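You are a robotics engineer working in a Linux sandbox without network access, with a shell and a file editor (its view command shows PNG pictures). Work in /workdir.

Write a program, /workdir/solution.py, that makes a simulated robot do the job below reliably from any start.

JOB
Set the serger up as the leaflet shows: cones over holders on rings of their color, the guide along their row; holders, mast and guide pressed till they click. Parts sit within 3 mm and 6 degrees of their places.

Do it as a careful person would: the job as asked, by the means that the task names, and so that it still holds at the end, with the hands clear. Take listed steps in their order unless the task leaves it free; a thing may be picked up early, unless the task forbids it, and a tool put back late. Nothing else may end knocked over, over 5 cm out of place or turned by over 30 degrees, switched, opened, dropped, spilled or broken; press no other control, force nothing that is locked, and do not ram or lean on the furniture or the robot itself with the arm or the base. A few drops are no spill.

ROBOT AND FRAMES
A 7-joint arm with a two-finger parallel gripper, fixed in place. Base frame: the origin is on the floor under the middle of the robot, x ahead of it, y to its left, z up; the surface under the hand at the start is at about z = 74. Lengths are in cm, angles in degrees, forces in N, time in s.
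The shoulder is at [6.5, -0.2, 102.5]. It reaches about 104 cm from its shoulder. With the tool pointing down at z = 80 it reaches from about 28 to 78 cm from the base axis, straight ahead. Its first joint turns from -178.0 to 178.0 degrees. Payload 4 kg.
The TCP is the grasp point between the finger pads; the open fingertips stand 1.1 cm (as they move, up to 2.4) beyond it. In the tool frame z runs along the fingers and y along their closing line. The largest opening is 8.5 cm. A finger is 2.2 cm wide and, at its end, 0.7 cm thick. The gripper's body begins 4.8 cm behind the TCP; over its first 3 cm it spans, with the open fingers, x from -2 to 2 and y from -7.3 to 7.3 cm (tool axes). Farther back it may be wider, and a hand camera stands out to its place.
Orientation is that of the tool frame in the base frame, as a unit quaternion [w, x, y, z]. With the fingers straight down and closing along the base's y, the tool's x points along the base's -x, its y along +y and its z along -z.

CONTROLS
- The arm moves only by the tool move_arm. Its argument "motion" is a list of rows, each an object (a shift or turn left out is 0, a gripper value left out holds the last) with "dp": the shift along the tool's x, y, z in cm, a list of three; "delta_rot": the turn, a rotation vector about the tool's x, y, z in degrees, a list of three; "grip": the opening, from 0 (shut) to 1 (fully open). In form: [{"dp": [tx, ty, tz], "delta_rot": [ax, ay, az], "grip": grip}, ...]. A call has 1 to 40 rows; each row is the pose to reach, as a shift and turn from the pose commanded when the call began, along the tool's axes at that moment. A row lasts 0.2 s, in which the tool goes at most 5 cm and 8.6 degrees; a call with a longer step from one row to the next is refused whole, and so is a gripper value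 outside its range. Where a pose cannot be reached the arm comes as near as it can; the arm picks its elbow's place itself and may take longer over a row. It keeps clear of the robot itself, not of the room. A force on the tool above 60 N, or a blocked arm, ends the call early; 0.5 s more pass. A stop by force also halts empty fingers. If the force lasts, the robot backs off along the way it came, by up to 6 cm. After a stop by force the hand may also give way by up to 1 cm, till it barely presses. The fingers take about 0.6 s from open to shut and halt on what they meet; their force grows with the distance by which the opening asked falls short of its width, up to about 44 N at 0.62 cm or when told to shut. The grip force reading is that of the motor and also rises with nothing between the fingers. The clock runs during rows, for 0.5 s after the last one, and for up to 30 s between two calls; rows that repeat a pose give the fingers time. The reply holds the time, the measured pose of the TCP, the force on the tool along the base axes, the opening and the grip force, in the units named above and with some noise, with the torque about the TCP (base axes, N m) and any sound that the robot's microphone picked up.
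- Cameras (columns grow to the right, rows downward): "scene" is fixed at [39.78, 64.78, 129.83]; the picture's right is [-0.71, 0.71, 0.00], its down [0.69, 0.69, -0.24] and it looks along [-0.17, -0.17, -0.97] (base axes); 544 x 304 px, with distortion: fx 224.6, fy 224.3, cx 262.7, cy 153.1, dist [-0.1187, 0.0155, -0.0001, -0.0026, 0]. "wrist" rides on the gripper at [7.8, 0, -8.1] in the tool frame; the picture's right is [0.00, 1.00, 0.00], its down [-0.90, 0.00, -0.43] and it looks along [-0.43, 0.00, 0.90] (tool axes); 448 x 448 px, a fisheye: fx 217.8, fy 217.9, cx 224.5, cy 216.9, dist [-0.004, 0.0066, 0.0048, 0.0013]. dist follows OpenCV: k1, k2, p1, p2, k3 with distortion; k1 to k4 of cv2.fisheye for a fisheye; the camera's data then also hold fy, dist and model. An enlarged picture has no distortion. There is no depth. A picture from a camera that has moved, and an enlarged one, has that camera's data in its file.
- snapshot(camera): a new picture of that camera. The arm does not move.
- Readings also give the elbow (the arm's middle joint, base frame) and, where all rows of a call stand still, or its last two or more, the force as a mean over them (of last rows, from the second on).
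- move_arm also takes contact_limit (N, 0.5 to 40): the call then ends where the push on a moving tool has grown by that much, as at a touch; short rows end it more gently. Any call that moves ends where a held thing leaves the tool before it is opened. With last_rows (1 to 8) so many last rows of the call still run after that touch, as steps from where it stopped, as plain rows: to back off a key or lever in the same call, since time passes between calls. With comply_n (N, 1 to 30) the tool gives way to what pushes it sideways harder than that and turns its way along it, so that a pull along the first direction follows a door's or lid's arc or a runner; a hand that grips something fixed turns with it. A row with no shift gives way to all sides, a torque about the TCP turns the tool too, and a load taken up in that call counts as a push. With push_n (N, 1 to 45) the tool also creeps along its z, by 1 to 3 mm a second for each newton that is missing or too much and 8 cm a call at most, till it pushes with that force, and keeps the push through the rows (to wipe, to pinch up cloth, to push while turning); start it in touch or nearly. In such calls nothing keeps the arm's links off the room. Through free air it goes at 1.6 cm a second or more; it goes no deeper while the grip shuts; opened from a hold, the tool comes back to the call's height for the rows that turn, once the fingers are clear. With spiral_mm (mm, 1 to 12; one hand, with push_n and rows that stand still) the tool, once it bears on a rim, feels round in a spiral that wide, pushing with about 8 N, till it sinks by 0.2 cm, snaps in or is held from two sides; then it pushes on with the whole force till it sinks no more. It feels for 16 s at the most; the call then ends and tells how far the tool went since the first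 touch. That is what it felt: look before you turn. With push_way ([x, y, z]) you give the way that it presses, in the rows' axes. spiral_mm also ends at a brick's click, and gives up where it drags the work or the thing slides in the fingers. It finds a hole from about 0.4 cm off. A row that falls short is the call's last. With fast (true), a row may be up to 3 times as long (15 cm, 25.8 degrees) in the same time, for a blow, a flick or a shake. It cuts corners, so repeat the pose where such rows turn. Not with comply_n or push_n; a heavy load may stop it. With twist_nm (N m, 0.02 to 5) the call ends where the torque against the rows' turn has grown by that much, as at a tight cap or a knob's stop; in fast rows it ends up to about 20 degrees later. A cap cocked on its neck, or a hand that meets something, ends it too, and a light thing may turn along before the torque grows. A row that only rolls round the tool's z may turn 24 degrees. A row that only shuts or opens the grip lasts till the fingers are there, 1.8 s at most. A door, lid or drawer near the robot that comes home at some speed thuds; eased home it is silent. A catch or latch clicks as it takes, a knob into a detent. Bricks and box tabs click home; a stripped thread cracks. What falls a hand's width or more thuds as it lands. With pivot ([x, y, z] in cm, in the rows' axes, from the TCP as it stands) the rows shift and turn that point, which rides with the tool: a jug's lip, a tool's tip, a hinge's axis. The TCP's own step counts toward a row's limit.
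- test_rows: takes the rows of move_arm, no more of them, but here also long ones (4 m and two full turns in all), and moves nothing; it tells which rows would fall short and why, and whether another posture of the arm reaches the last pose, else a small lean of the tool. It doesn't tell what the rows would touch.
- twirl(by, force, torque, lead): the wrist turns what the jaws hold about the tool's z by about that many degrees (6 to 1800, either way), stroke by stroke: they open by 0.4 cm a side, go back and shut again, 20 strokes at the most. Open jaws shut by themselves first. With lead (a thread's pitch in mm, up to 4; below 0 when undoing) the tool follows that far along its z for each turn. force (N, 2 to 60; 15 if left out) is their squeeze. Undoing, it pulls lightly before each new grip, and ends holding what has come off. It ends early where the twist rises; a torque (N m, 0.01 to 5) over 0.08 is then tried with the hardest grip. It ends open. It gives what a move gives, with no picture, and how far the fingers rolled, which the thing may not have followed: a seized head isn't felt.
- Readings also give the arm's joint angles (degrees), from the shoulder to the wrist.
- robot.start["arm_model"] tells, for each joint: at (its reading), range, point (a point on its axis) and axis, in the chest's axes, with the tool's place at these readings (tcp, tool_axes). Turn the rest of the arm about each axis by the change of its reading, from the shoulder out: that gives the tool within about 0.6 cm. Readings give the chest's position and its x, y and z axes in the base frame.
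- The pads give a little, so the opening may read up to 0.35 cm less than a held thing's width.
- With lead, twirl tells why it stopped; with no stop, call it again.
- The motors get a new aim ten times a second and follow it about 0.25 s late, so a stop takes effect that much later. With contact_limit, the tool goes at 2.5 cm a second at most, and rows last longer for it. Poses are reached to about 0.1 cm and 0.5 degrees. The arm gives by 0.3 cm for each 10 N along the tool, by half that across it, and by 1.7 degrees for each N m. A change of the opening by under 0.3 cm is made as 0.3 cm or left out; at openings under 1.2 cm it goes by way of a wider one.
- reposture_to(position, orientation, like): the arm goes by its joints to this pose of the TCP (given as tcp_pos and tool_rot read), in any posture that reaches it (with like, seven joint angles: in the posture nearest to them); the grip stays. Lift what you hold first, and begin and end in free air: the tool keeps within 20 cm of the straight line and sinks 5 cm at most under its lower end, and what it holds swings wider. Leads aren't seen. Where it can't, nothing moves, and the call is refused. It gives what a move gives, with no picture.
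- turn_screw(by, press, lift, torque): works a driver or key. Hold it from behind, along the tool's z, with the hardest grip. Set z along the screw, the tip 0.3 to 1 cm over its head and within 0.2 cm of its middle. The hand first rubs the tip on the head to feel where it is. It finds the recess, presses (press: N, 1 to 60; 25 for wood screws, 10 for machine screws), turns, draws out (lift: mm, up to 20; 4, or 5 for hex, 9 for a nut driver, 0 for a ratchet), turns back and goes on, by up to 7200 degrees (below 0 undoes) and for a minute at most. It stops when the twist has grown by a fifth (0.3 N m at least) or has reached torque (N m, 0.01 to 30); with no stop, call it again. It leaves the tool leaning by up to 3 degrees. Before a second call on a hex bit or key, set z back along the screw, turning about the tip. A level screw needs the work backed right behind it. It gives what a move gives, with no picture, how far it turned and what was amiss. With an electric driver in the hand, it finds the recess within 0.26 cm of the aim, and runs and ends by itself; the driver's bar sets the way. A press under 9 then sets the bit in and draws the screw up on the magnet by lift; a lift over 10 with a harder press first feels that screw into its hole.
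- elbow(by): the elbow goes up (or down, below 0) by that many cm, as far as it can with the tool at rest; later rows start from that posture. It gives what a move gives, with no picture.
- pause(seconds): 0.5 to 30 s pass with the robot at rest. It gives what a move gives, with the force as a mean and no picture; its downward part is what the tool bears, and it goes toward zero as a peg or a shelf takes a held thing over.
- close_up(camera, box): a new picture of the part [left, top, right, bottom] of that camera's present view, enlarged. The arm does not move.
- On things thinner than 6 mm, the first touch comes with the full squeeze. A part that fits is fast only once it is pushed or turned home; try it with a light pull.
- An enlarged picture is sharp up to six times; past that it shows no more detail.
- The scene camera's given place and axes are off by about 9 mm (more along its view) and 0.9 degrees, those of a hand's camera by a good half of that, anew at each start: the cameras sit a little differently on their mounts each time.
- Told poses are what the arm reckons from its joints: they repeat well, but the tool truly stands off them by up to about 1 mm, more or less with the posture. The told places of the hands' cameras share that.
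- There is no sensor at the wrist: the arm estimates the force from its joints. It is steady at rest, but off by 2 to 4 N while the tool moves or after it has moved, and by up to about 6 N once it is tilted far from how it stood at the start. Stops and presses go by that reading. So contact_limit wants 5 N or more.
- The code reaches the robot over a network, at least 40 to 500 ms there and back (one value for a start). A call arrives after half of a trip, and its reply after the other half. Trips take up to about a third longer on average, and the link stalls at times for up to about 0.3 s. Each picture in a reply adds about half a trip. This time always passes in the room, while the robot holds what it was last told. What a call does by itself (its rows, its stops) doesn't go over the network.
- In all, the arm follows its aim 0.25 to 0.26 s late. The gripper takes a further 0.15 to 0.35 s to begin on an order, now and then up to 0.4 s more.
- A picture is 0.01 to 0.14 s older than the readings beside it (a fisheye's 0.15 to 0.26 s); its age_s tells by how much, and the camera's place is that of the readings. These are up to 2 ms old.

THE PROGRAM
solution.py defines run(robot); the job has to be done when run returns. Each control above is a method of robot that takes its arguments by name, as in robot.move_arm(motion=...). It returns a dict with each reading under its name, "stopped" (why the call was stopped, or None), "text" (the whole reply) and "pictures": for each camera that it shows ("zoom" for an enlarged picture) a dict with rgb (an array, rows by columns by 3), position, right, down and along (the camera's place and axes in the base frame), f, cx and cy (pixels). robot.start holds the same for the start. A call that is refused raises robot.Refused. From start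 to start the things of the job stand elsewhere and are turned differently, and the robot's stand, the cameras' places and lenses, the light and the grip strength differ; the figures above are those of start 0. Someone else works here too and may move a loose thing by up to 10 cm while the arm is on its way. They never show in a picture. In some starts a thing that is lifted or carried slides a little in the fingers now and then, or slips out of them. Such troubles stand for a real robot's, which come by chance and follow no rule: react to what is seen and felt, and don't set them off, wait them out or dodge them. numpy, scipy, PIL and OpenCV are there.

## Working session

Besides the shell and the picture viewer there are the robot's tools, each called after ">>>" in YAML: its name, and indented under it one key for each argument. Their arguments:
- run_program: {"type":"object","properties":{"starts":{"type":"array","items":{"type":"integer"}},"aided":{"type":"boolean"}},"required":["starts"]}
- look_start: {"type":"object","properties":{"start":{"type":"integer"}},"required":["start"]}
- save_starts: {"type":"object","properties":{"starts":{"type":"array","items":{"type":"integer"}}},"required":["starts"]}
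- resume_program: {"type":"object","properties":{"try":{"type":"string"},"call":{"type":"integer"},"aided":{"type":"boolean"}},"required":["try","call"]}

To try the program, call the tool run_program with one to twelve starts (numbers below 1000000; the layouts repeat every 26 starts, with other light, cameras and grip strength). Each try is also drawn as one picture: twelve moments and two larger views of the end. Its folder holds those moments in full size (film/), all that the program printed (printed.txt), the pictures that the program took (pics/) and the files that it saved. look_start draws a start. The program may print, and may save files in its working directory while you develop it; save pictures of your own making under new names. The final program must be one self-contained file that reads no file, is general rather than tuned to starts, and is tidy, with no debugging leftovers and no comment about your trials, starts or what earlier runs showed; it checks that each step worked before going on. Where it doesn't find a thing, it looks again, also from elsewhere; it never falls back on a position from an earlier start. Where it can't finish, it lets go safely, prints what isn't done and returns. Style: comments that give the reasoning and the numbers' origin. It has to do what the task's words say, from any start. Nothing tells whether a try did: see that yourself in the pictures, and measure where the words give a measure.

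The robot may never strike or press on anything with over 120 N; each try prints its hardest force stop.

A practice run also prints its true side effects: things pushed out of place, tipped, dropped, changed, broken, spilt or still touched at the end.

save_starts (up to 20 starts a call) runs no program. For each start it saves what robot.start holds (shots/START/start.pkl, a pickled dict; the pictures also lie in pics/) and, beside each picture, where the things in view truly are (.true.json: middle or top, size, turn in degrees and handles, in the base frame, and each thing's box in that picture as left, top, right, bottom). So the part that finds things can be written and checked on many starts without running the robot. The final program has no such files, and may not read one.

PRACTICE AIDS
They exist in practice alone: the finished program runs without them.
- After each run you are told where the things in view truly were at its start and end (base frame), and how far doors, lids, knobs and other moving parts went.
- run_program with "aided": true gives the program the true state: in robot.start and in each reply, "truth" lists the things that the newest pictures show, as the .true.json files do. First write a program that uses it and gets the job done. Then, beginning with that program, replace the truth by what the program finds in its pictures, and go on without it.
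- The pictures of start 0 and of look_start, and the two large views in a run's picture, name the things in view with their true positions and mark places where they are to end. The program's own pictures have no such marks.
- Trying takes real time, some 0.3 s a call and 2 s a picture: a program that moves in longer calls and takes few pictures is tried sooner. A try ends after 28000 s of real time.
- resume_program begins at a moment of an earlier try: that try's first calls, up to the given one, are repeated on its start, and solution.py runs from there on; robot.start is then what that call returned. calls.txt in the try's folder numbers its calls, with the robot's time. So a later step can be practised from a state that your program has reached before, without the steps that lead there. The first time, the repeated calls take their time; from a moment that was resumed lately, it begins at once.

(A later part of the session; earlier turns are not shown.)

```bash
cd /workdir && sed -n 1,420p solution.py
```

```text
"""Sets a serger up in the order of its leaflet: holders, cones, mast, guide, trim catcher.

Everything is found with the wrist camera. The four coloured rings give the serger's pose
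and also calibrate the camera's mount. Each part is found by fitting its outline, measured
again in the fingers, put in its place, and checked there.

Units are cm, degrees and N; poses are 4 x 4 matrices. Sizes of the serger, its parts and
the hand were measured by triangulation, unless a comment names another source.
"""
from contextlib import suppress
from dataclasses import dataclass, field
from itertools import combinations, islice, product
from operator import itemgetter

import cv2
import numpy as np
from scipy.ndimage import maximum_filter1d, minimum_filter1d
from scipy.optimize import least_squares
from scipy.spatial.distance import cdist
from scipy.spatial.transform import Rotation


class Setback(Exception):
    """A step did not work out; it may be tried again."""


class Lost(Exception):
    """There is no point in trying again."""


# ---------------------------------------------------------------- poses

def shift(x=0.0, y=0.0, z=0.0):
    pose = np.eye(4)
    pose[:3, 3] = x, y, z
    return pose


def turn(x=0.0, y=0.0, z=0.0):
    """The pose of a rotation vector."""
    pose = np.eye(4)
    pose[:3, :3] = cv2.Rodrigues(np.radians([x, y, z]))[0]
    return pose


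inv = np.linalg.inv
norm = np.linalg.norm


def carry(pose, points):
    """Points of a pose's own frame, as seen from outside it."""
    return np.asarray(points, float) @ pose[:3, :3].T + pose[:3, 3]


def wrap(angle, period=360.0):
    return (angle + period / 2) % period - period / 2


def bearing(vector):
    return np.degrees(np.arctan2(vector[1], vector[0]))


def tilt_of(pose):
    return np.degrees(np.arccos(np.clip(pose[2, 2], -1, 1)))


def fallen(pose):
    return tilt_of(pose) > 20


def gap(a, b):
    """Distance and angle between two poses."""
    cosine = (np.trace(a[:3, :3].T @ b[:3, :3]) - 1) / 2
    return norm(a[:3, 3] - b[:3, 3]), np.degrees(np.arccos(np.clip(cosine, -1, 1)))


FINGERS_DOWN = turn(x=180)


def hand_pose(point, heading, lean=0.0, roll=0.0):
    """The camera's side of the hand faces `heading`; the fingertips swing that way by `lean`."""
    return shift(*point) @ turn(z=heading) @ turn(y=-lean) @ turn(x=roll) @ FINGERS_DOWN


def hand_angles(pose):
    rotation = Rotation.from_matrix((pose @ FINGERS_DOWN)[:3, :3])
    heading, pitch, roll = rotation.as_euler('ZYX', degrees=True)
    return heading, -pitch, roll


# ---------------------------------------------------------------- shapes

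def lathe(*profile):
    """Corner points of a round piece, from (height, radius) pairs."""
    angles = np.radians(np.arange(0, 360, 10))
    return np.vstack([np.c_[r * np.cos(angles), r * np.sin(angles), np.full(36, z)]
                      for z, r in profile])


def slab(length, width, low, high, rounding=0.0):
    """Corner points of a box with rounded upright edges."""
    disc = lathe((low, rounding), (high, rounding))[::3]
    return np.unique(np.vstack([disc + [x * (length / 2 - rounding), y * (width / 2 - rounding), 0]
                                for x, y in product((-1, 1), repeat=2)]), axis=0)


def box_corners(box):
    return list(product(*box.reshape(3, 2)))


def chain(start, end, count):
    """A row of balls (x, y, z, radius); the planner sees all that moves as such balls."""
    return np.linspace(start, end, count)


def carry_balls(pose, balls):
    return np.c_[carry(pose, balls[:, :3]), balls[:, 3]]


def distances(balls, others):
    """From each ball to the nearest of the others."""
    return (cdist(balls[:, :3], others[:, :3]) - others[:, 3]).min(axis=1) - balls[:, 3]


TABLE = 74.0                 # from the task's description

# The serger's frame: origin on the table under the middle of the ring row, x from the yellow
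# ring to the blue one, y away from the machine's body.
COLOURS = ('yellow', 'red', 'green', 'blue')
RING_X = (-11.4, -3.8, 3.8, 11.4)
RING_RADII = (2.59, 3.63)
PLATE = 3.2
PLATE_GREY = (0.93, 0.98, 1.09)      # its slightly blue colour under white light
RING_Z = 3.25
PIN_TOP = 8.2
SOCKET = (0.0, -4.7, 6.2)    # its mouth
TRAY = (-8.0, -26.7, 1.0)    # the middle of its floor
MAST_FOOT = 2.6              # the rod under the collar, which goes into the socket or the block
MAST_SHOULDER = 22.5         # top of the sleeve, on which the guide comes to rest
MAST_LENGTH = 24.4
BLOCK_HEIGHT = 3.4

# Boxes (x, x, y, y, z, z) in the serger's frame.
SERGER_BOXES = np.array([
    (-12.5, 12.5, -20.5, -9.0, 14.0, 24.6),      # head
    (0.0, 12.7, -21.7, -7.8, 9.0, 24.6),         # column
    (-10.2, 11.2, -22.7, -20.0, 18.3, 21.9),     # tension dials
    (12.5, 15.2, -19.5, -10.5, 8.0, 20.0),       # hand wheel
    (-4.7, 13.2, -23.6, -5.9, 0.0, 9.6),         # bed
    (-13.2, -4.5, -21.0, -8.3, 0.0, 9.4),        # free arm
    (-13.9, 13.9, -23.6, -5.9, 0.0, 3.2),        # foot
    (-15.2, 15.2, -6.0, 4.1, 0.0, PLATE),        # ring plate
    (-13.3, -2.5, -29.8, -23.6, 0.0, 2.2),       # tray
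])


# ---------------------------------------------------------------- the arm

STEP, SWING = 4.0, 7.0       # a row may go 5 cm and turn by 8.6 degrees (task)
FULL_OPENING = 8.5
GAPE = 1.6                   # how much wider than a part the fingers are when they come for it
WRIST_TO_TCP = 30.95         # this and the links' lengths: from robot.start['arm_model']
UPPER_ARM, FOREARM = 42.1, 31.4
SHOULDER = np.array([6.0, 0.0, 102.5])
# The wrist camera on the tool, as the task describes it (columns: right, down, along, place).
CAMERA = np.array([[0, -0.903, -0.43, 7.7], [1, 0, 0, 0], [0, -0.43, 0.903, -8.1], [0, 0, 0, 1]])


def fingertip(opening):
    """How far the tips stand beyond the TCP: they swing on links of 5.7 cm, from 1.1 to 2.4."""
    return np.sqrt(5.715 ** 2 - (opening / 2 - 0.49) ** 2) - 3.27


def finger_balls(opening):
    """The fingers with their linkage."""
    y, tip = opening / 2, fingertip(opening)
    quarter = np.vstack([
        chain((0.6, y + 0.5, tip - 0.5, 0.6), (0.6, y + 0.7, tip - 3.6, 0.8), 5),
        chain((0.7, y + 1.0, tip - 4.6, 1.1), (0.9, 1.4, -8.0, 1.2), 4),
        chain((0.5, y + 2.4, tip - 5.0, 1.0), (0.5, 5.4 + opening / 9, -6.5 - opening / 4, 1.1), 4),
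    ])
    return np.vstack([quarter * (a, b, 1, 1) for a, b in product((-1, 1), repeat=2)])


HAND_BALLS = np.vstack([
    chain((0, -1.5, -7.2, 2.5), (0, 1.5, -7.2, 2.5), 2),             # palm
    chain((0, 0, -11.5, 4.1), (0, 0, -WRIST_TO_TCP, 4.9), 8),        # wrist
    chain((4.5, 0, -12.0, 1.2), (8.3, 0, -9.7, 2.3), 3),             # camera on its bracket
    chain((6.5, -3.6, -15.0, 2.4), (6.5, 3.6, -15.0, 2.4), 4),       # sensor bar above it
    chain((-4.2, -1.3, -9.2, 1.8), (-4.2, 1.3, -9.2, 1.8), 2),       # box on the hand's back
    chain((-4.2, -1.3, -11.2, 1.8), (-4.2, 1.3, -11.2, 1.8), 2),
])


def wrist_and_elbow(pose):
    """Where these joints are with the elbow up; None if the arm is too short or too folded."""
    wrist = carry(pose, (0, 0, -WRIST_TO_TCP))
    line = wrist - SHOULDER
    span, level = norm(line), norm(line[:2])
    if not 30 < span < UPPER_ARM + FOREARM - 1.0 or level < 20:
        return None
    slope = np.arctan2(line[2], level) + np.arccos(
        (span ** 2 + UPPER_ARM ** 2 - FOREARM ** 2) / (2 * span * UPPER_ARM))
    return wrist, SHOULDER + UPPER_ARM * np.r_[line[:2] / level * np.cos(slope), np.sin(slope)]


def reachable(pose):
    """Joints 6 and 7 end at 117 and 175 degrees; the margins leave room for the elbow's drift."""
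    joints = wrist_and_elbow(pose)
    if joints is None:
        return False
    forearm = (joints[0] - joints[1]) / FOREARM
    hinge = np.cross(forearm, pose[:3, 2])
    bend = np.degrees(np.arctan2(norm(hinge), forearm @ pose[:3, 2]))
    return 15 < bend < 108 and -pose[:3, 1] @ hinge > np.cos(np.radians(150)) * norm(hinge)


def azimuth(pose):
    return bearing(pose[:3, 3] - SHOULDER)


def between(start, end, step=STEP, swing=SWING):
    """Poses from start (left out) to end. They circle the shoulder, and the heading is counted
    from straight outward, so the last joint never has to pass its end."""
    def polar(pose):
        heading, lean, roll = hand_angles(pose)
        return np.array([norm(pose[:2, 3] - SHOULDER[:2]), azimuth(pose), pose[2, 3],
                         wrap(heading - azimuth(pose)), lean, roll])

    a, b = polar(start), polar(end)
    d = b - a
    length = norm([d[0], np.radians(d[1]) * max(a[0], b[0]), d[2]])
    angle = norm([d[1] + d[3], d[4]]) + abs(d[5])
    count = max(1, int(np.ceil(max(length / step, angle / swing))))
    poses = []
    for radius, around, z, heading, lean, roll in np.linspace(a, b, count + 1)[1:]:
        x, y = SHOULDER[:2] + radius * turn(z=around)[:2, 0]
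        poses.append(hand_pose((x, y, z), around + heading, lean, roll))
    return poses


class Arm:
    """Moves by absolute poses and keeps the latest readings."""

    def __init__(self, robot):
        self.robot = robot
        self.clicked = False
        self.held_width = None       # the opening at which a part was gripped
        self.read(robot.start)

    def read(self, reply):
        self.reply = reply
        self.pose = shift(*reply['tcp_pos'])
        self.pose[:3, :3] = Rotation.from_quat(np.roll(reply['tool_rot'], -1)).as_matrix()
        self.opening = reply['grip_width']
        self.force = np.array(reply.get('mean force', reply['ft_force']))
        self.clicked |= any(word in str(reply.get('heard')) for word in ('snap', 'click'))

    def send(self, poses, grip=None, **options):
        rows = []
        for pose in poses:
            step = inv(self.pose) @ pose
            rotation = Rotation.from_matrix(step[:3, :3]).as_rotvec(degrees=True)
            rows.append({'dp': step[:3, 3].tolist(), 'delta_rot': rotation.tolist()})
        if grip is not None:
            rows[0]['grip'] = float(np.clip(grip / FULL_OPENING, 0, 1))
        self.read(self.robot.move_arm(motion=rows, **options))

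    def check_hold(self):
        if self.held_width is None:
            return
        if 'left the tool' in (self.reply['stopped'] or '') or self.opening < 0.4 * self.held_width:
            self.held_width = None
            raise Setback('it slipped out of the fingers')

    def follow(self, poses):
        """Through free air. 20 rows a call keep each call's turn well under half a circle."""
        poses = poses + poses[-1:]           # the arm lags: one more row lets it settle
        for first in range(0, len(poses), 20):
            part = poses[first:first + 20]
            self.send(part)
            self.check_hold()
            distance, angle = gap(self.pose, part[-1])
            if distance > 1.0 or angle > 3.0:
                raise Setback(f"the arm stopped short ({self.reply['stopped'] or 'out of reach'})")

    def go(self, pose, step=STEP):
        self.follow(between(self.pose, pose, step))

    def settle(self, pose, point=(0, 0, 0)):
        """Trims the sideways error that a move has left at a point of the tool. The joints stick
        and then overshoot, so each trim is a part of the error only."""
        for _ in range(4):
            error = (carry(pose, point) - carry(self.pose, point))[:2]
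            if norm(error) < 0.04:
                break
            self.follow([shift(*0.6 * error) @ self.pose])

    def feel(self, pose, limit=7.0, step=0.5):
        """Goes toward the pose until it touches something; returns the way that is left."""
        poses = between(self.pose, pose, step, swing=3.0)
        for first in range(0, len(poses), 40):
            self.send(poses[first:first + 40], contact_limit=limit)
            self.check_hold()
            if self.reply['stopped']:
                break
        return gap(self.pose, pose)[0]

    def grip(self, opening):
        self.held_width = None
        self.send([self.pose] * 2, grip=opening)

    def unwind(self, pose):
        """Goes by the joints into the posture that the planner assumes: elbow up, links in a plane."""
        x, y, z, w = Rotation.from_matrix(pose[:3, :3]).as_quat().tolist()
        like = [azimuth(pose), 10, 0, 80, 0, 70, wrap(hand_angles(pose)[0] - azimuth(pose))]
        with suppress(self.robot.Refused):   # then nothing has moved, and the old posture has to do
            self.read(self.robot.reposture_to(position=pose[:3, 3].tolist(), orientation=[w, x, y, z],
                                              like=[float(angle) for angle in like]))


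# ---------------------------------------------------------------- pictures

def lookup(image, pixels):
    """The image's values at an array of pixels (rows by columns by 2); 0 outside it."""
    pixels = np.clip(pixels, -10, 2000).astype(np.float32)
    return cv2.remap(image, pixels[..., 0], pixels[..., 1], cv2.INTER_LINEAR)


def paint(image, pixels, value):
    corners = cv2.convexHull(np.int32(np.clip(pixels, -4000, 4000) * 4))
    cv2.fillConvexPoly(image, corners, value, shift=2)


class View:
    """A picture of the wrist camera, fisheye or enlarged, with the camera's true pose."""

    def __init__(self, picture, mount):
        self.rgb = cv2.GaussianBlur(np.asarray(picture['rgb'], np.float32), (0, 0), 0.8)
        self.focal = np.array([picture['f'], picture.get('fy', picture['f'])])
        self.centre = np.array([picture['cx'], picture['cy']])
        self.fisheye = picture['dist'] if picture.get('model') == 'fisheye' else None
        self.told = np.eye(4)
        self.told[:3] = np.transpose([picture[key] for key in ('right', 'down', 'along', 'position')])
        self.clear = np.ones(self.rgb.shape[:2], np.float32)     # 0 where something is in the way
        self.remount(mount)

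    def remount(self, mount):
        self.pose = self.told @ mount
        self.eye = self.pose[:3, 3]

    def project(self, points):
        local = (np.asarray(points) - self.eye) @ self.pose[:3, :3]
        if self.fisheye is None:
            scale = 1 / np.maximum(local[..., 2:], 0.1)
        else:
            off = np.maximum(norm(local[..., :2], axis=-1, keepdims=True), 1e-9)
            angle = np.arctan2(off, local[..., 2:])
            scale = angle * np.polyval([*self.fisheye[::-1], 1], angle ** 2) / off
        return local[..., :2] * scale * self.focal + self.centre

    def cover(self, points):
        paint(self.clear, self.project(points), 0)


def level_grid(middle, half, cell, z):
    """Points of a level square; looking them up in a picture gives a map seen from above."""
    ticks = np.arange(-half, half + cell / 2, cell)
    x, y = np.meshgrid(middle[0] + ticks, middle[1] + ticks)
    return np.dstack([x, y, np.full_like(x, z)])


def band(inner, outer, cell):
    """A kernel that averages over a ring."""
    ticks = np.arange(-int(outer / cell), int(outer / cell) + 1) * cell
    radius = np.hypot(*np.meshgrid(ticks, ticks))
    kernel = ((radius >= inner) & (radius <= outer)).astype(np.float32)
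    return kernel / kernel.sum()


# ---------------------------------------------------------------- the rings

# Each ring's colour against grey, as weights on red, green and blue.
RING_TINTS = np.float32([(0.5, 0.5, -1), (1, -1, 0), (-1, 1, 0), (-0.5, -0.5, 1)])


def spot_rings(view):
    """The serger's rough pose, or None: where all four rings stand out, in a row and in order."""
    cell = 0.4
    grid = level_grid(view.eye, 50, cell, TABLE + PLATE)
    tints = np.log(lookup(view.rgb, view.project(grid)) + 10) @ RING_TINTS.T
    ring = cv2.filter2D(tints, -1, band(2.7, 3.5, cell))
    inside = cv2.filter2D(tints, -1, band(0.0, 2.2, cell))
    contrast = ring - np.maximum(inside, 0)
    best, pose = 0.15, None                  # a ring gives 0.35 or more, wood grain next to 0
    for yaw in range(0, 360, 2):
        along = turn(z=yaw)[:2, 0] / cell
        rows = [cv2.warpAffine(contrast[..., k], np.c_[np.eye(2), -x * along], grid.shape[:2])
                for k, x in enumerate(RING_X)]
        score = np.prod(np.maximum(rows, 0), axis=0) ** 0.25 * (np.min(rows, axis=0) > 0.1)
        if score.max() > best:
            x, y, _ = grid.reshape(-1, 3)[score.argmax()]
            best, pose = score.max(), shift(x, y, TABLE) @ turn(z=yaw)
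    return pose


def ring_edges(view, serger, search):
    """The rings' edges within `search` cm of where they are expected: for each its point in the
    serger's frame, the pixel where it was seen, and the edge's normal in cm per pixel."""
    offsets = np.linspace(-search, search, 41)
    spokes = lathe((0, 1))
    found = []
    for (x, tint), (radius, sign) in product(zip(RING_X, RING_TINTS), zip(RING_RADII, (1, -1))):
        def pixels(radii, directions=spokes):
            return view.project(carry(serger, radii * directions + (x, 0, RING_Z)))

        lines = pixels((radius + offsets)[:, None], spokes[:, None])
        profile = sign * lookup(view.rgb @ tint, lines)
        slope = np.gradient(profile, axis=1)
        peak = np.maximum(slope - slope.max(axis=1, keepdims=True) / 2, 1e-9)
```

```bash
cd /workdir && sed -n 420,940p solution.py
```

```text
        peak = np.maximum(slope - slope.max(axis=1, keepdims=True) / 2, 1e-9)
        seen = pixels(radius + (peak @ offsets / peak.sum(axis=1))[:, None])
        tangent = pixels(radius, np.roll(spokes, 1, 0)) - pixels(radius, np.roll(spokes, -1, 0))
        normal = tangent[:, ::-1] * (1, -1)
        normal *= 2 * search / np.sum(normal * (lines[:, -1] - lines[:, 0]), axis=1, keepdims=True)
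        good = (lookup(view.clear, lines).min(axis=1) > 0.99) & (np.ptp(profile, axis=1) > 12)
        good &= peak.sum(axis=1) > 2
        found.append(np.c_[radius * spokes + (x, 0, RING_Z), seen, normal][good])
    return np.vstack(found)


def fit_rings(views, serger, mount, searches, free_mount):
    """Refines the serger's pose, and with `free_mount` the camera's mount as well.
    Also returns how many edge points agree to half a millimetre."""
    # The mount is off by about 0.5 cm and 0.5 degrees (task); the table's height is known.
    spread = np.array([5, 5, 10] + [0.5] * 6 * free_mount)

    def unpack(x):
        x = np.r_[x * spread, np.zeros(6)]
        return serger @ shift(*x[:2]) @ turn(z=x[2]), mount @ shift(*x[3:6]) @ turn(*x[6:9])

    def misfit(x):
        new_serger, new_mount = unpack(x)
        rows = []
        for view, edge in zip(views, edges):
            view.remount(new_mount)
            miss = view.project(carry(new_serger, edge[:, :3])) - edge[:, 3:5]
            rows.append(np.sum(miss * edge[:, 5:], axis=1))
        return np.concatenate(rows + [0.05 * x])

    for search in searches:
        edges = [ring_edges(view, serger, search) for view in views]
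        result = least_squares(misfit, np.zeros(len(spread)), loss='soft_l1', f_scale=0.05)
        agreeing = np.sum(abs(misfit(result.x)[:-len(spread)]) < 0.05)
        serger, mount = unpack(result.x)
    return serger, mount, agreeing


# ---------------------------------------------------------------- the parts

@dataclass(eq=False)
class Kind:
    """A sort of part. Its frame has the origin in the middle of its foot, and z up."""
    name: str
    pieces: list                 # convex pieces; a flat one stands for a rim or a hole
    balls: np.ndarray = None     # its bulk, for the planner
    period: int = 0              # the turn after which it looks the same; 0 if it is round
    width: float = 0.0           # between the fingers
    holds: list = field(default_factory=list)        # (point between the pads, heading, cost)
    depth: float = 0.0           # how far the fingertips reach past that point
    entry: float = 0.0           # its height over its seat where it meets pin, socket or tray
    landmark: object = None      # the Kind that marks its seat, in the frame of the seated part
    clicks: bool = False
    falls: tuple = ()            # the turns that lay it on a side, or on its head
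    steep: tuple = ()            # the angles to its axis at which it can then be gripped
    rights_from: float = 0.0     # a tilt from which it safely tips back onto its foot
    clasps: list = field(default_factory=list)       # fingertips' poses that take it whole, to move it

    def span(self, grasp):
        """How wide it is between the fingers. Only clasps close lengthwise or come from the foot."""
        whole = abs(grasp[2, 1]) > 0.7 or grasp[2, 2] > 0.3
        return np.ptp(self.corners(inv(grasp))[:, 1]) if whole else self.width

    def corners(self, pose):
        return carry(pose, np.vstack(self.pieces))

    def middle(self, pose):
        return (self.corners(pose).min(axis=0) + self.corners(pose).max(axis=0)) / 2

    def top(self, pose):
        return self.corners(pose)[:, 2].max()

    def length(self, pose):
        return np.ptp(self.corners(pose)[:, :2], axis=0).max()

    def stances(self, fall=None):
        """Its poses on a level top, upright or after a fall, turned in steps that move its ends
        by about a centimetre."""
        pose, period = (np.eye(4), self.period or 1) if fall is None else (fall, 360)
        pose = shift(*-self.middle(pose)[:2], -self.corners(pose)[:, 2].min()) @ pose
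        step = min(10, int(110 / self.length(pose)))
        return [turn(z=yaw) @ pose for yaw in range(0, period, step)]


def all_round(z, cost=0):
    return [((0, 0, z), heading, cost) for heading in range(0, 360, 15)]


def across(z, depth, lean):
    """Clasps around a round part at that height, with the fingers at that angle to its axis."""
    return [hand_pose((0, 0, z), heading, sign * lean) @ shift(z=depth)
            for heading, sign in product(range(0, 360, 15), (1, -1))]


def end_to_end(z, depth, headings):
    """Clasps with one finger on the foot and one on the top."""
    return [shift(z=z) @ turn(z=heading) @ turn(x=side) @ shift(z=depth)
            for heading, side in product(headings, (90, -90))]


RING = Kind('ring', [lathe((RING_Z - PLATE, RING_RADII[1])), lathe((0.06, RING_RADII[0]))])
# Held by its neck: if the fingers slide in a hard press, they come to rest on the ribs.
HOLDER = Kind(
    'holder',
    [lathe((0, 2.45), (0.18, 2.45), (1.9, 1.7)), lathe((2.25, 1.2), (3.75, 1.2)),
     lathe((4, 1.14)), lathe((4.01, 0.33))],
    np.vstack([np.c_[lathe((0.9, 1.5))[::6], np.full(6, 1.1)], [(0, 0, 3, 1.5)]]),
    width=2.35, holds=all_round(3.2), depth=0.7, entry=PIN_TOP - PLATE, landmark=RING, clicks=True,
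    falls=(turn(y=113), turn(y=180)), steep=(60, 80, 95), rights_from=38,
    clasps=end_to_end(2, 0.6, range(0, 360, 15)) + across(0.1, 1.2, 120) + across(0.1, 1.2, 150))
CONE = Kind(
    'cone',
    [lathe((0, 3.07), (1.55, 2.87)), lathe((1.55, 3.16), (9.9, 2.02)), lathe((9.9, 2.02)),
     lathe((9.92, 1.2), (11.06, 1.0)), lathe((11.06, 0.73))],
    np.vstack([np.c_[lathe((1, 2))[::6], np.full(6, 1.3)], chain((0, 0, 3, 3), (0, 0, 9, 2.4), 4)]),
    width=4.9, holds=all_round(7.0), depth=0.5, entry=PIN_TOP - PLATE, landmark=RING,
    falls=(turn(y=96),), steep=(45, 60, 72, 95), rights_from=14)
MAST = Kind(
    'mast',
    [lathe((0, 0.4), (2.9, 0.4)), lathe((2.9, 0.76), (4.3, 0.76)),
     lathe((4.3, 0.39), (18.65, 0.39)), lathe((18.65, 0.74), (MAST_SHOULDER, 0.74)),
     lathe((MAST_SHOULDER, 0.35), (24.25, 0.35)), lathe((MAST_LENGTH, 0.27))],
    chain((0, 0, 0.6, 0.9), (0, 0, 23.8, 0.9), 18),
    width=1.55, holds=all_round(20.5) + all_round(12.5, 100), depth=1.8, entry=MAST_FOOT,
    clicks=True, falls=(turn(y=90), turn(y=79)), steep=(45, 60, 85),
    clasps=across(9, 0.5, 90) + across(3.6, 0.5, 90),
    landmark=Kind('socket', [lathe((MAST_FOOT, 1.06)), lathe((MAST_FOOT + 0.01, 0.44))]))
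# Held by two of its hub's 16 flats, since on the corners it turns; best with the fingertips
# over the bar, which then takes their push.
GUIDE = Kind(
    'guide',
    [slab(25, 1.38, 0.1, 1.0), lathe((0, 1.09), (2.1, 1.09)), lathe((2.4, 0.99))],
    np.vstack([chain((-12, 0, 0.9, 1.1), (12, 0, 0.9, 1.1), 17), [(0, 0, 1.3, 1.5)]]),
    period=180, width=2.15, depth=0.65, entry=MAST_LENGTH - MAST_SHOULDER, clicks=True,
    falls=(turn(x=90),), steep=(45, 60, 85),
    holds=[((0, 0, 2), heading, abs(heading % 180 - 90)) for heading in np.arange(11.25, 360, 22.5)],
    landmark=Kind('mast tip', [piece - (0, 0, MAST_SHOULDER) for piece in MAST.pieces[3:]]))
# Pinched by one wall, so that the thin box isn't squeezed; a long wall keeps it nearer level.
CATCHER = Kind(
    'trim catcher',
    [np.vstack([slab(9.5, 4.7, 0, 0, 0.5), slab(9.95, 5.16, 5, 5, 0.5)]),
     slab(9.95, 5.16, 5, 5, 0.5), slab(9.42, 4.64, 5.01, 5.01, 0.35)],
    np.array(list(product((-3.9, -1.3, 1.3, 3.9), (-1.5, 1.5), (1.2, 3.8), (1.5,)))),
    period=180, width=0.25, depth=1.8, entry=1.2, falls=(turn(x=88), turn(y=88)), steep=(45,),
    holds=[((0, y, 4.3), heading, 0) for y, heading in product((-2.43, 2.43), (0, 180))]
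    + [((x, 0, 4.3), heading, 100) for x, heading in product((-4.82, 4.82), (90, 270))],
    clasps=end_to_end(2.5, -0.5, [*range(-30, 31, 15), *range(150, 211, 15)]),
    landmark=Kind('tray', [slab(10.8, 6.04, -0.3, 1.15, 0.65), slab(10.3, 5.5, 1.16, 1.16, 0.4)]))
SLENDER = (MAST, GUIDE)
# The mast's block and the leaflet (an A3 card that leans back) stay where they are.
BLOCK = Kind(
    'mast block', [slab(8, 8, 0, BLOCK_HEIGHT), slab(8, 8, BLOCK_HEIGHT, BLOCK_HEIGHT)],
    np.array(list(product(*[(-3.1, -1, 1, 3.1)] * 2, (2.4,), (1.4,)))), period=90)
LEAFLET = Kind(
    'leaflet', [np.array([(x, y, 1.96 * y) for x, y in product((-21, 21), (0, 4))])],
    np.vstack([chain((x, 1.2, 0.5, 1.5), (x, 14, 25.5, 1.5), 12) for x in np.linspace(-20, 20, 17)]),
    period=360)


@dataclass(eq=False)
class Part:
    kind: Kind
    paint: str
    pose: np.ndarray = None      # None while it isn't known
    seat: np.ndarray = None
    seated: bool = False
    home: np.ndarray = None      # where it was first found
    last_seen: np.ndarray = None
    tried: list = field(default_factory=list)        # the hand's poses in earlier attempts

    def __str__(self):
        return f'{self.paint} {self.kind.name}' if self.kind is CONE else self.kind.name

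    def update(self, pose):
        """Notes its new pose; with None, that it has left the old one."""
        self.pose = pose
        if pose is not None:
            self.last_seen = np.r_[self.kind.middle(pose)[:2], TABLE]
            self.home = pose if self.home is None else self.home


# ---------------------------------------------------------------- finding parts in pictures

def hulls(view, kind, pose):
    """The corners of each piece's outline in the part's frame, the farthest piece first."""
    eye = carry(inv(pose), view.eye)
    pieces = [piece for piece in kind.pieces if np.ptp(piece[:, 2]) or piece[0, 2] < eye[2]]
    pieces.sort(key=lambda piece: -abs(piece[:, 2].mean() - eye[2]))
    return [piece[cv2.convexHull(np.float32(view.project(carry(pose, piece))), returnPoints=False)[:, 0]]
            for piece in pieces]


def silhouette(view, kind, pose):
    shape = np.zeros_like(view.clear)
    for piece in [*kind.pieces, kind.balls[:, :3]]:
        paint(shape, view.project(carry(pose, piece)), 1)
    return shape


def outline(view, kind, pose):
    """Points on the part's visible edges, in its frame, and the edges' normals in the picture."""
    free = view.clear.copy()
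    points, normals = [], []
    for corners in hulls(view, kind, pose)[::-1]:
        corners = np.vstack([corners, corners[:1]])
        pixels = view.project(carry(pose, corners))
        sides = np.diff(pixels, axis=0)
        lengths = norm(sides, axis=1) + 1e-9
        run = np.r_[0, np.cumsum(lengths)]
        stops = np.linspace(0, run[-1], int(np.clip(run[-1] / 8, 24, 120)), endpoint=False)
        side = np.searchsorted(run, stops, side='right') - 1
        along = np.transpose([np.interp(stops, run, column) for column in corners.T])
        seen = lookup(free, view.project(carry(pose, along))[None])[0] > 0.5
        points.append(along[seen])
        normals.append((sides[:, ::-1] * (1, -1) / lengths[:, None])[side][seen])
        paint(free, pixels, 0)
    return np.vstack(points), np.vstack(normals)


def edge_profiles(view, pixels, normals, reach):
    """For each pixel, where edges cross its normal within `reach` pixels: 0 (none) to 1 (clear)."""
    lines = pixels[:, None] + np.arange(-reach, reach + 1)[:, None] * normals[:, None]
    sideways = (normals[:, ::-1] * (1, -1))[:, None]
    colour = np.mean([lookup(view.rgb, lines + k * sideways) for k in (-3, -1.5, 0, 1.5, 3)], axis=0)
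    change = np.gradient(colour, axis=1)
    crest = norm(change, axis=2) >= maximum_filter1d(norm(change, axis=2), 5, axis=1)
    slope = norm(change / (colour + 20), axis=2)
    crest &= minimum_filter1d(lookup(view.clear, lines), 5, axis=1) > 0.99
    return np.float32(crest * slope ** 2 / (slope ** 2 + 0.04 ** 2))     # grain gives about 0.015


def edge_votes(view, kind, poses, moves):
    """For each small move of a part, the share of its outline that then lies on edges; None if
    it is out of sight. `poses` are the part's pose, and that after a hundredth of each unit move."""
    points, normals = outline(view, kind, poses[0])
    if len(points) < 20:
        return None
    pixels, *nudged = [view.project(carry(pose, points)) for pose in poses]
    offsets = moves @ np.sum(100 * (nudged - pixels) * normals, axis=2)
    blur = np.clip(0.25 * offsets.std(), 2, 10)
    reach = int(min(abs(offsets).max() + 3 * blur, 150))
    profiles = edge_profiles(view, pixels, normals, reach)
    near = np.max([np.roll(profiles, k, axis=1) * np.float32(np.exp(-0.5 * (k / blur) ** 2))
                   for k in range(-int(2.5 * blur), int(2.5 * blur) + 1)], axis=0)
    rows = np.broadcast_to(np.arange(len(points)), offsets.shape)
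    weights = 1 / np.sum((normals @ normals.T) ** 8, axis=1)    # a rod's ends count as its sides do
    return lookup(near, np.dstack([offsets + reach, rows])) @ weights / weights.sum()


def fit_outline(views, kind, pose, play, frame=None):
    """Moves a part until its edges lie on the pictures'. `play` is how far it may be off along
    and about the axes of `frame`. Returns its pose and the share of its edges that were found.

    Each round scores many random moves and draws the next ones around the best (cross-entropy
    search). Unlike a descent, this isn't caught by shadows or ribs next to the true edge."""
    frame = shift(*kind.middle(pose)) if frame is None else frame
    inner = inv(frame) @ pose

    def posed(move):
        return frame @ shift(*(move * play)[:3]) @ turn(*(move * play)[3:]) @ inner

    random = np.random.default_rng(0)
    best, spread = np.zeros(6), np.eye(6) / 4
    for _ in range(10):
        moves = random.multivariate_normal(np.zeros(6), spread, 2000)
        poses = [posed(best + step) for step in np.vstack([np.zeros(6), np.eye(6) / 100])]
        votes = [edge_votes(view, kind, poses, moves) for view in views]
        votes = [vote for vote in votes if vote is not None]
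        if not votes:
            return pose, 0.0
        shares = np.mean(votes, axis=0)
        # A slight pull toward the first guess settles what the pictures leave open.
        elite = np.argsort(0.02 * abs(best + moves).sum(axis=1) - shares)[:40]
        best, spread = best + moves[elite].mean(axis=0), 1.5 * np.cov(moves[elite].T)
    return posed(best), shares[elite[0]]


# Ranges of hue, saturation and brightness (the table's is 1), set midway between the
# values measured on the parts and on the wood around them.
PAINTS = {
    'wood': ((22, 37), (0.2, 1), (0, 9)),
    'yellow': ((39, 65), (0.45, 1), (0, 9)),
    'red': ((-15, 9), (0.45, 1), (0.5, 9)),
    'green': ((90, 165), (0.25, 1), (0, 9)),
    'blue': ((219, 250), (0.35, 1), (0, 9)),
    'teal': ((185, 219), (0.22, 1), (0, 9)),
    'brown': ((-20, 24), (0.1, 0.7), (0, 0.95)),
    'black': ((-60, 300), (0, 0.3), (0, 0.95)),
    'steel': ((-60, 300), (0, 0.3), (0, 9)),
    'white': ((-60, 300), (0, 0.2), (0.8, 9)),
}


def colour_layers(view, cast, colour, clutter=0.5):
    """The pixels of that colour, and those that suit as the surroundings of a part of that
    colour: wood fully, anything else with the weight `clutter`."""
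    hsv = cv2.cvtColor(np.float32(view.rgb / cast / 100), cv2.COLOR_RGB2HSV)
    hsv[..., 0] = wrap(hsv[..., 0] - 120) + 120

    def mask(name):
        low, high = np.transpose(PAINTS[name])
        return np.all((hsv >= low) & (hsv <= high), axis=2) * view.clear

    wood = mask('wood')
    if wood.any():
        hsv[..., 2] /= np.median(hsv[wood > 0, 2])
    return mask(colour), (1 - mask(colour)) * np.maximum(wood, clutter)


def match_silhouette(view, layers, kind, pose, reach):
    """Slides a part up to `reach` cm over the table, to where its silhouette has its colour and
    the border around it has the table's. Returns a score (up to 1) and the pose."""
    centre, *beside = view.project(kind.middle(pose) + [(0, 0, 0), (1, 0, 0), (0, 1, 0)])
    per_cm = np.transpose(beside - centre)
    pieces = [view.project(carry(pose, piece)) for piece in kind.pieces]
    low, size = np.vstack(pieces).min(axis=0), np.ptp(np.vstack(pieces), axis=0)
    if size.max() > 900 or abs(centre).max() > 900:
        return 0.0, pose
    border, slide = int(0.8 * norm(per_cm)) + 2, int(reach * norm(per_cm))
    low, size = np.floor(low) - border, size.astype(int) + 2 * border + 2
    windows = [cv2.warpAffine(layer, np.c_[np.eye(2), slide - low], tuple(size + 2 * slide))
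               for layer in layers]
    inside = np.zeros(size[::-1], np.uint8)
    for piece in pieces:
        paint(inside, piece - low, 1)
    if windows[0].sum() < 0.25 * inside.sum():
        return 0.0, pose
    around = (cv2.distanceTransform(1 - inside, cv2.DIST_L2, 3) <= border) - inside
    shares = [cv2.matchTemplate(window, np.float32(area / area.sum()), cv2.TM_CCORR)
              for window, area in zip(windows, (inside, around))]
    _, score, _, corner = cv2.minMaxLoc(shares[0] * shares[1] ** 2)
    return score, shift(*np.linalg.solve(per_cm, np.subtract(corner, slide))) @ pose


def sightings(view, layers, kind, stances, middle, radius):
    """Where a part may be, in one of its stances, around a spot on the table; best first."""
    def best_at(spot, reach):
        return max((match_silhouette(view, layers, kind, shift(*spot[:2], TABLE) @ stance, reach)
                    for stance in stances), key=itemgetter(0))

    cell = max(5.0, kind.length(stances[0]) / 3)
    spots = level_grid(middle, cell * round(radius / cell), cell, TABLE).reshape(-1, 3)
    rough = [best_at(spot, 0.55 * cell) for spot in spots if norm(spot[:2] - middle[:2]) < radius + cell / 2]
    tried = []
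    for score, pose in sorted(rough, key=itemgetter(0), reverse=True)[:12]:
        for _ in range(3 * (score > 0.12)):      # the silhouette changes as the part is moved
            score, pose = best_at(kind.middle(pose), 0.3 * cell)
        if score > 0.22 and all(gap(pose, other)[0] > 1.5 for other in tried):
            tried.append(pose)
            yield pose


# ---------------------------------------------------------------- planning

OVERHEAD = TABLE + 37        # 8 cm over the tallest thing, the guide on its mast
LEANS = (0, 10, -10, 20, -20, 30, 36)        # the farthest parts are only reached with a lean
HAND_RADIUS = 15             # the camera stands out by 10 cm, and more as the hand leans
ROBOT_BASE = chain((*SHOULDER[:2], 70, 9), (*SHOULDER[:2], 110, 9), 8)
MAST_IN_BLOCK = shift(z=BLOCK_HEIGHT - MAST_FOOT)
PINS = np.vstack([chain((x, 0, PLATE, 0.5), (x, 0, PIN_TOP - 0.4, 0.5), 5) for x in RING_X])


def arm_balls(pose, opening):
    wrist, elbow = wrist_and_elbow(pose)
    return np.vstack([carry_balls(pose, np.vstack([finger_balls(opening), HAND_BALLS])),
                      chain((*wrist, 5), (*elbow, 5.5), 6)])


def raised(pose, z):
    """The pose lifted to at least that height; as far as it has to be, it is drawn toward the
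    robot and, failing that, straightened."""
    point, outward = np.r_[pose[:2, 3], max(z, pose[2, 3])], turn(z=azimuth(pose))[:3, 0]
    heading, lean, roll = hand_angles(pose)
    poses = (hand_pose(point + way * outward, heading, share * lean, share * roll)
             for share, way in product((1, 0.5, 0), sorted(range(-30, 30, 2), key=abs)))
    return next(filter(reachable, poses), hand_pose(point, heading, lean, roll))


def through(corners, *steps):
    return [pose for pair in zip(corners, corners[1:]) for pose in between(*pair, *steps)]


def vantage(spot):
    """A pose over everything from which the hand points at the spot."""
    poses = [hand_pose(spot, bearing(spot - SHOULDER), lean)
             @ shift(z=(spot[2] - OVERHEAD) / np.cos(np.radians(lean)))
             for lean in (15, 20, 5, 28, -5, 36)]
    return next(filter(reachable, poses), raised(poses[0], OVERHEAD))


def grips(kind, lying):
    """The fingertips' possible poses in a part's frame, each with a cost."""
    steep = [sign * lean for lean in kind.steep for sign in (1, -1) if lying]
    for lean, (point, heading, cost) in product([*LEANS, *steep], kind.holds):
        # The grip rises with the lean, so that the fingertips' lower corner keeps its height.
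        angle = np.radians(abs(lean))
        rise = 1.1 * np.sin(angle) - kind.depth * (1 - np.cos(angle))
        yield shift(z=rise) @ hand_pose(point, heading, lean) @ shift(z=kind.depth), cost + 3 * abs(lean)
    yield from ((tips, 600) for tips in kind.clasps if lying)


def grasps(kind, pose):
    """The grips that come from above: a cost, the hand's pose in the part's frame, and a key
    that is the same for those that differ only by a turn about a round part's axis."""
    for tips, cost in grips(kind, fallen(pose)):
        width = kind.span(tips)
        hand = pose @ tips @ shift(z=-fingertip(width))
        # One finger may be lower than the other, but only a thick part leaves room for much of that.
        if abs(hand[2, 1]) > max(0.35, width / 9) or hand[2, 2] > -0.4:
            continue
        balls = carry_balls(hand, finger_balls(width))
        lift = max(0, TABLE + 0.1 - min(balls[:, 2] - balls[:, 3]))
        grasp = inv(pose) @ shift(z=lift) @ hand
        if distances(carry_balls(grasp, HAND_BALLS), kind.balls).min() > 0:
            likeness = tuple((tips.ravel() if kind.period else tips[2]).round(2))
            yield cost + 200 * lift + 500 * abs(hand[2, 1]), grasp, likeness


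class Bench:
    """What is known of the things on the table, and which poses and paths keep clear of them."""

    def __init__(self):
        self.serger = None
        self.leaflet, self.block = Part(LEAFLET, 'white'), Part(BLOCK, 'brown')
        self.mast, self.guide, self.catcher = Part(MAST, 'steel'), Part(GUIDE, 'white'), Part(CATCHER, 'teal')
        self.cones = [Part(CONE, colour) for colour in COLOURS]
        self.holders = [Part(HOLDER, 'black') for _ in COLOURS]
        # Tall things first: once found, they can't be taken for the small ones.
        self.parts = [self.leaflet, self.block, self.mast, *self.cones, self.catcher, self.guide,
                      *self.holders]

    def set_serger(self, serger):
        self.serger = serger
        for holder, cone, x in zip(self.holders, self.cones, RING_X):
            holder.seat = cone.seat = serger @ shift(x, 0, PLATE)
        self.mast.seat = serger @ shift(*SOCKET) @ shift(z=-MAST_FOOT)
        self.guide.seat = self.mast.seat @ shift(z=MAST_SHOULDER)
        self.catcher.seat = serger @ shift(*TRAY)

    def known(self):
        return [part for part in self.parts if part.pose is not None]

    def clearances(self, balls, without=None):
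        """Each ball's distance from the nearest thing on the table, or from the robot's base."""
        others = np.vstack([ROBOT_BASE, carry_balls(self.serger, PINS)] + [
            carry_balls(part.pose, part.kind.balls) for part in self.known() if part is not without])
        local = carry(inv(self.serger), balls[:, :3])[:, None]
        outside = np.maximum(SERGER_BOXES[:, ::2] - local, local - SERGER_BOXES[:, 1::2])
        to_serger = norm(np.maximum(outside, 0), axis=2).min(axis=1) - balls[:, 3]
        return np.minimum(distances(balls, others), to_serger)

    def cost(self, part, place, grasp, slack=0.0, slanted=False):
        """How awkward it is to come straight down on the part at that place, with that grasp, and
        if `slanted` also along the fingers. The balls are a few millimetres too large; `slack` is
        how far they may overlap."""
        pose = place @ grasp
        if pose[2, 2] > 0.2 * slack - 0.48 or not (reachable(pose) and reachable(shift(z=9) @ pose)):
            return np.inf
        balls = arm_balls(pose, part.kind.span(grasp) + GAPE)
        if min(balls[:, 2] - balls[:, 3]) < TABLE - slack:
            return np.inf
        way = [(0, 0, z) for z in range(0, 27, 3)]
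        way += [z * pose[:3, 2] / pose[2, 2] for z in range(2, 12, 2) if slanted]
        room = np.min([self.clearances(balls + (*offset, 0), part) for offset in way], axis=0)
        if room.min() < -slack:
            return np.inf
        sight = chain((*(pose @ CAMERA)[:3, 3], 0.5), (*place[:3, 3], 0.5), 20)[:14]
        return (10 * np.sum(np.maximum(2 - room, 0) ** 3)
                + 300 * (self.clearances(sight, part).min() < 0) + 100 * (1 + pose[2, 2])
                + abs(wrap(hand_angles(pose)[0] - azimuth(pose))) / 10)

    def best_turn(self, part, place, grasp, slack=0.0):
        """Of the turns that look the same, the one in which the part is easiest to put there."""
        places = [place @ turn(z=spin) for spin in range(0, 360, part.kind.period or 15)]
        return min(((self.cost(part, turned, grasp, slack), turned) for turned in places),
                   key=itemgetter(0))

    def best_grasp(self, part, start, goal):
        """The least cost of taking the part from start to goal, and the hand's pose in its frame."""
        least, best, at_goal = np.inf, None, {}
        for cost, grasp, likeness in grasps(part.kind, start):
            cost += 100 * sum(gap(start @ grasp, other)[1] < 25 for other in part.tried)
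            cost += self.cost(part, start, grasp, slack=0.3, slanted=fallen(start)) if cost < least else 0
            if cost < least:
                if likeness not in at_goal:
                    at_goal[likeness], _ = self.best_turn(part, goal, grasp)
                if cost + at_goal[likeness] < least:
                    least, best = cost + at_goal[likeness], grasp
        return least, best

    def rests(self, part, fall=None):
        """Where the part can be set down, nearest first: spots that parts have left are on the table."""
        if part is self.mast and fall is None:
            return [part.home if self.block.pose is None else self.block.pose @ MAST_IN_BLOCK]
        homes = [other.home[:2, 3] for other in self.parts[3:] if other.home is not None]
        spots = homes + [(a + b) / 2 for a, b in combinations(homes, 2)]
        stances = part.kind.stances(fall)
        rests = []
        for spot in sorted(spots, key=lambda spot: norm(spot - part.last_seen[:2])):
            if all(norm(spot - part.kind.middle(rest)[:2]) > 6 for rest in rests):
                poses = [shift(*spot, TABLE) @ stance for stance in stances[::max(1, len(stances) // 4)]]
                rests += [pose for pose in poses
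                          if self.clearances(carry_balls(pose, part.kind.balls), part).min() > 1.5]
        return rests

    def best_way(self, part, start):
        """Straight to the seat or, if that is awkward, first to a rest where it can be gripped
        better: the whole cost, and the grasp and goal of the first move."""
        least, grasp = self.best_grasp(part, start, part.seat)
        goal, rests = part.seat, self.rests(part)[:8] if least > 150 else []
        if fallen(start) and part.kind.rights_from:
            rests += self.rests(part, turn(y=part.kind.rights_from))[:16]
        for rest in rests:
            cost, other = self.best_grasp(part, start, rest)
            if cost < least and not fallen(start):
                cost += 50 + self.best_grasp(part, rest, part.seat)[0]
            if cost < least - 20:
                least, grasp, goal = cost, other, rest
        return least, grasp, goal

    def ways_round(self, part):
```

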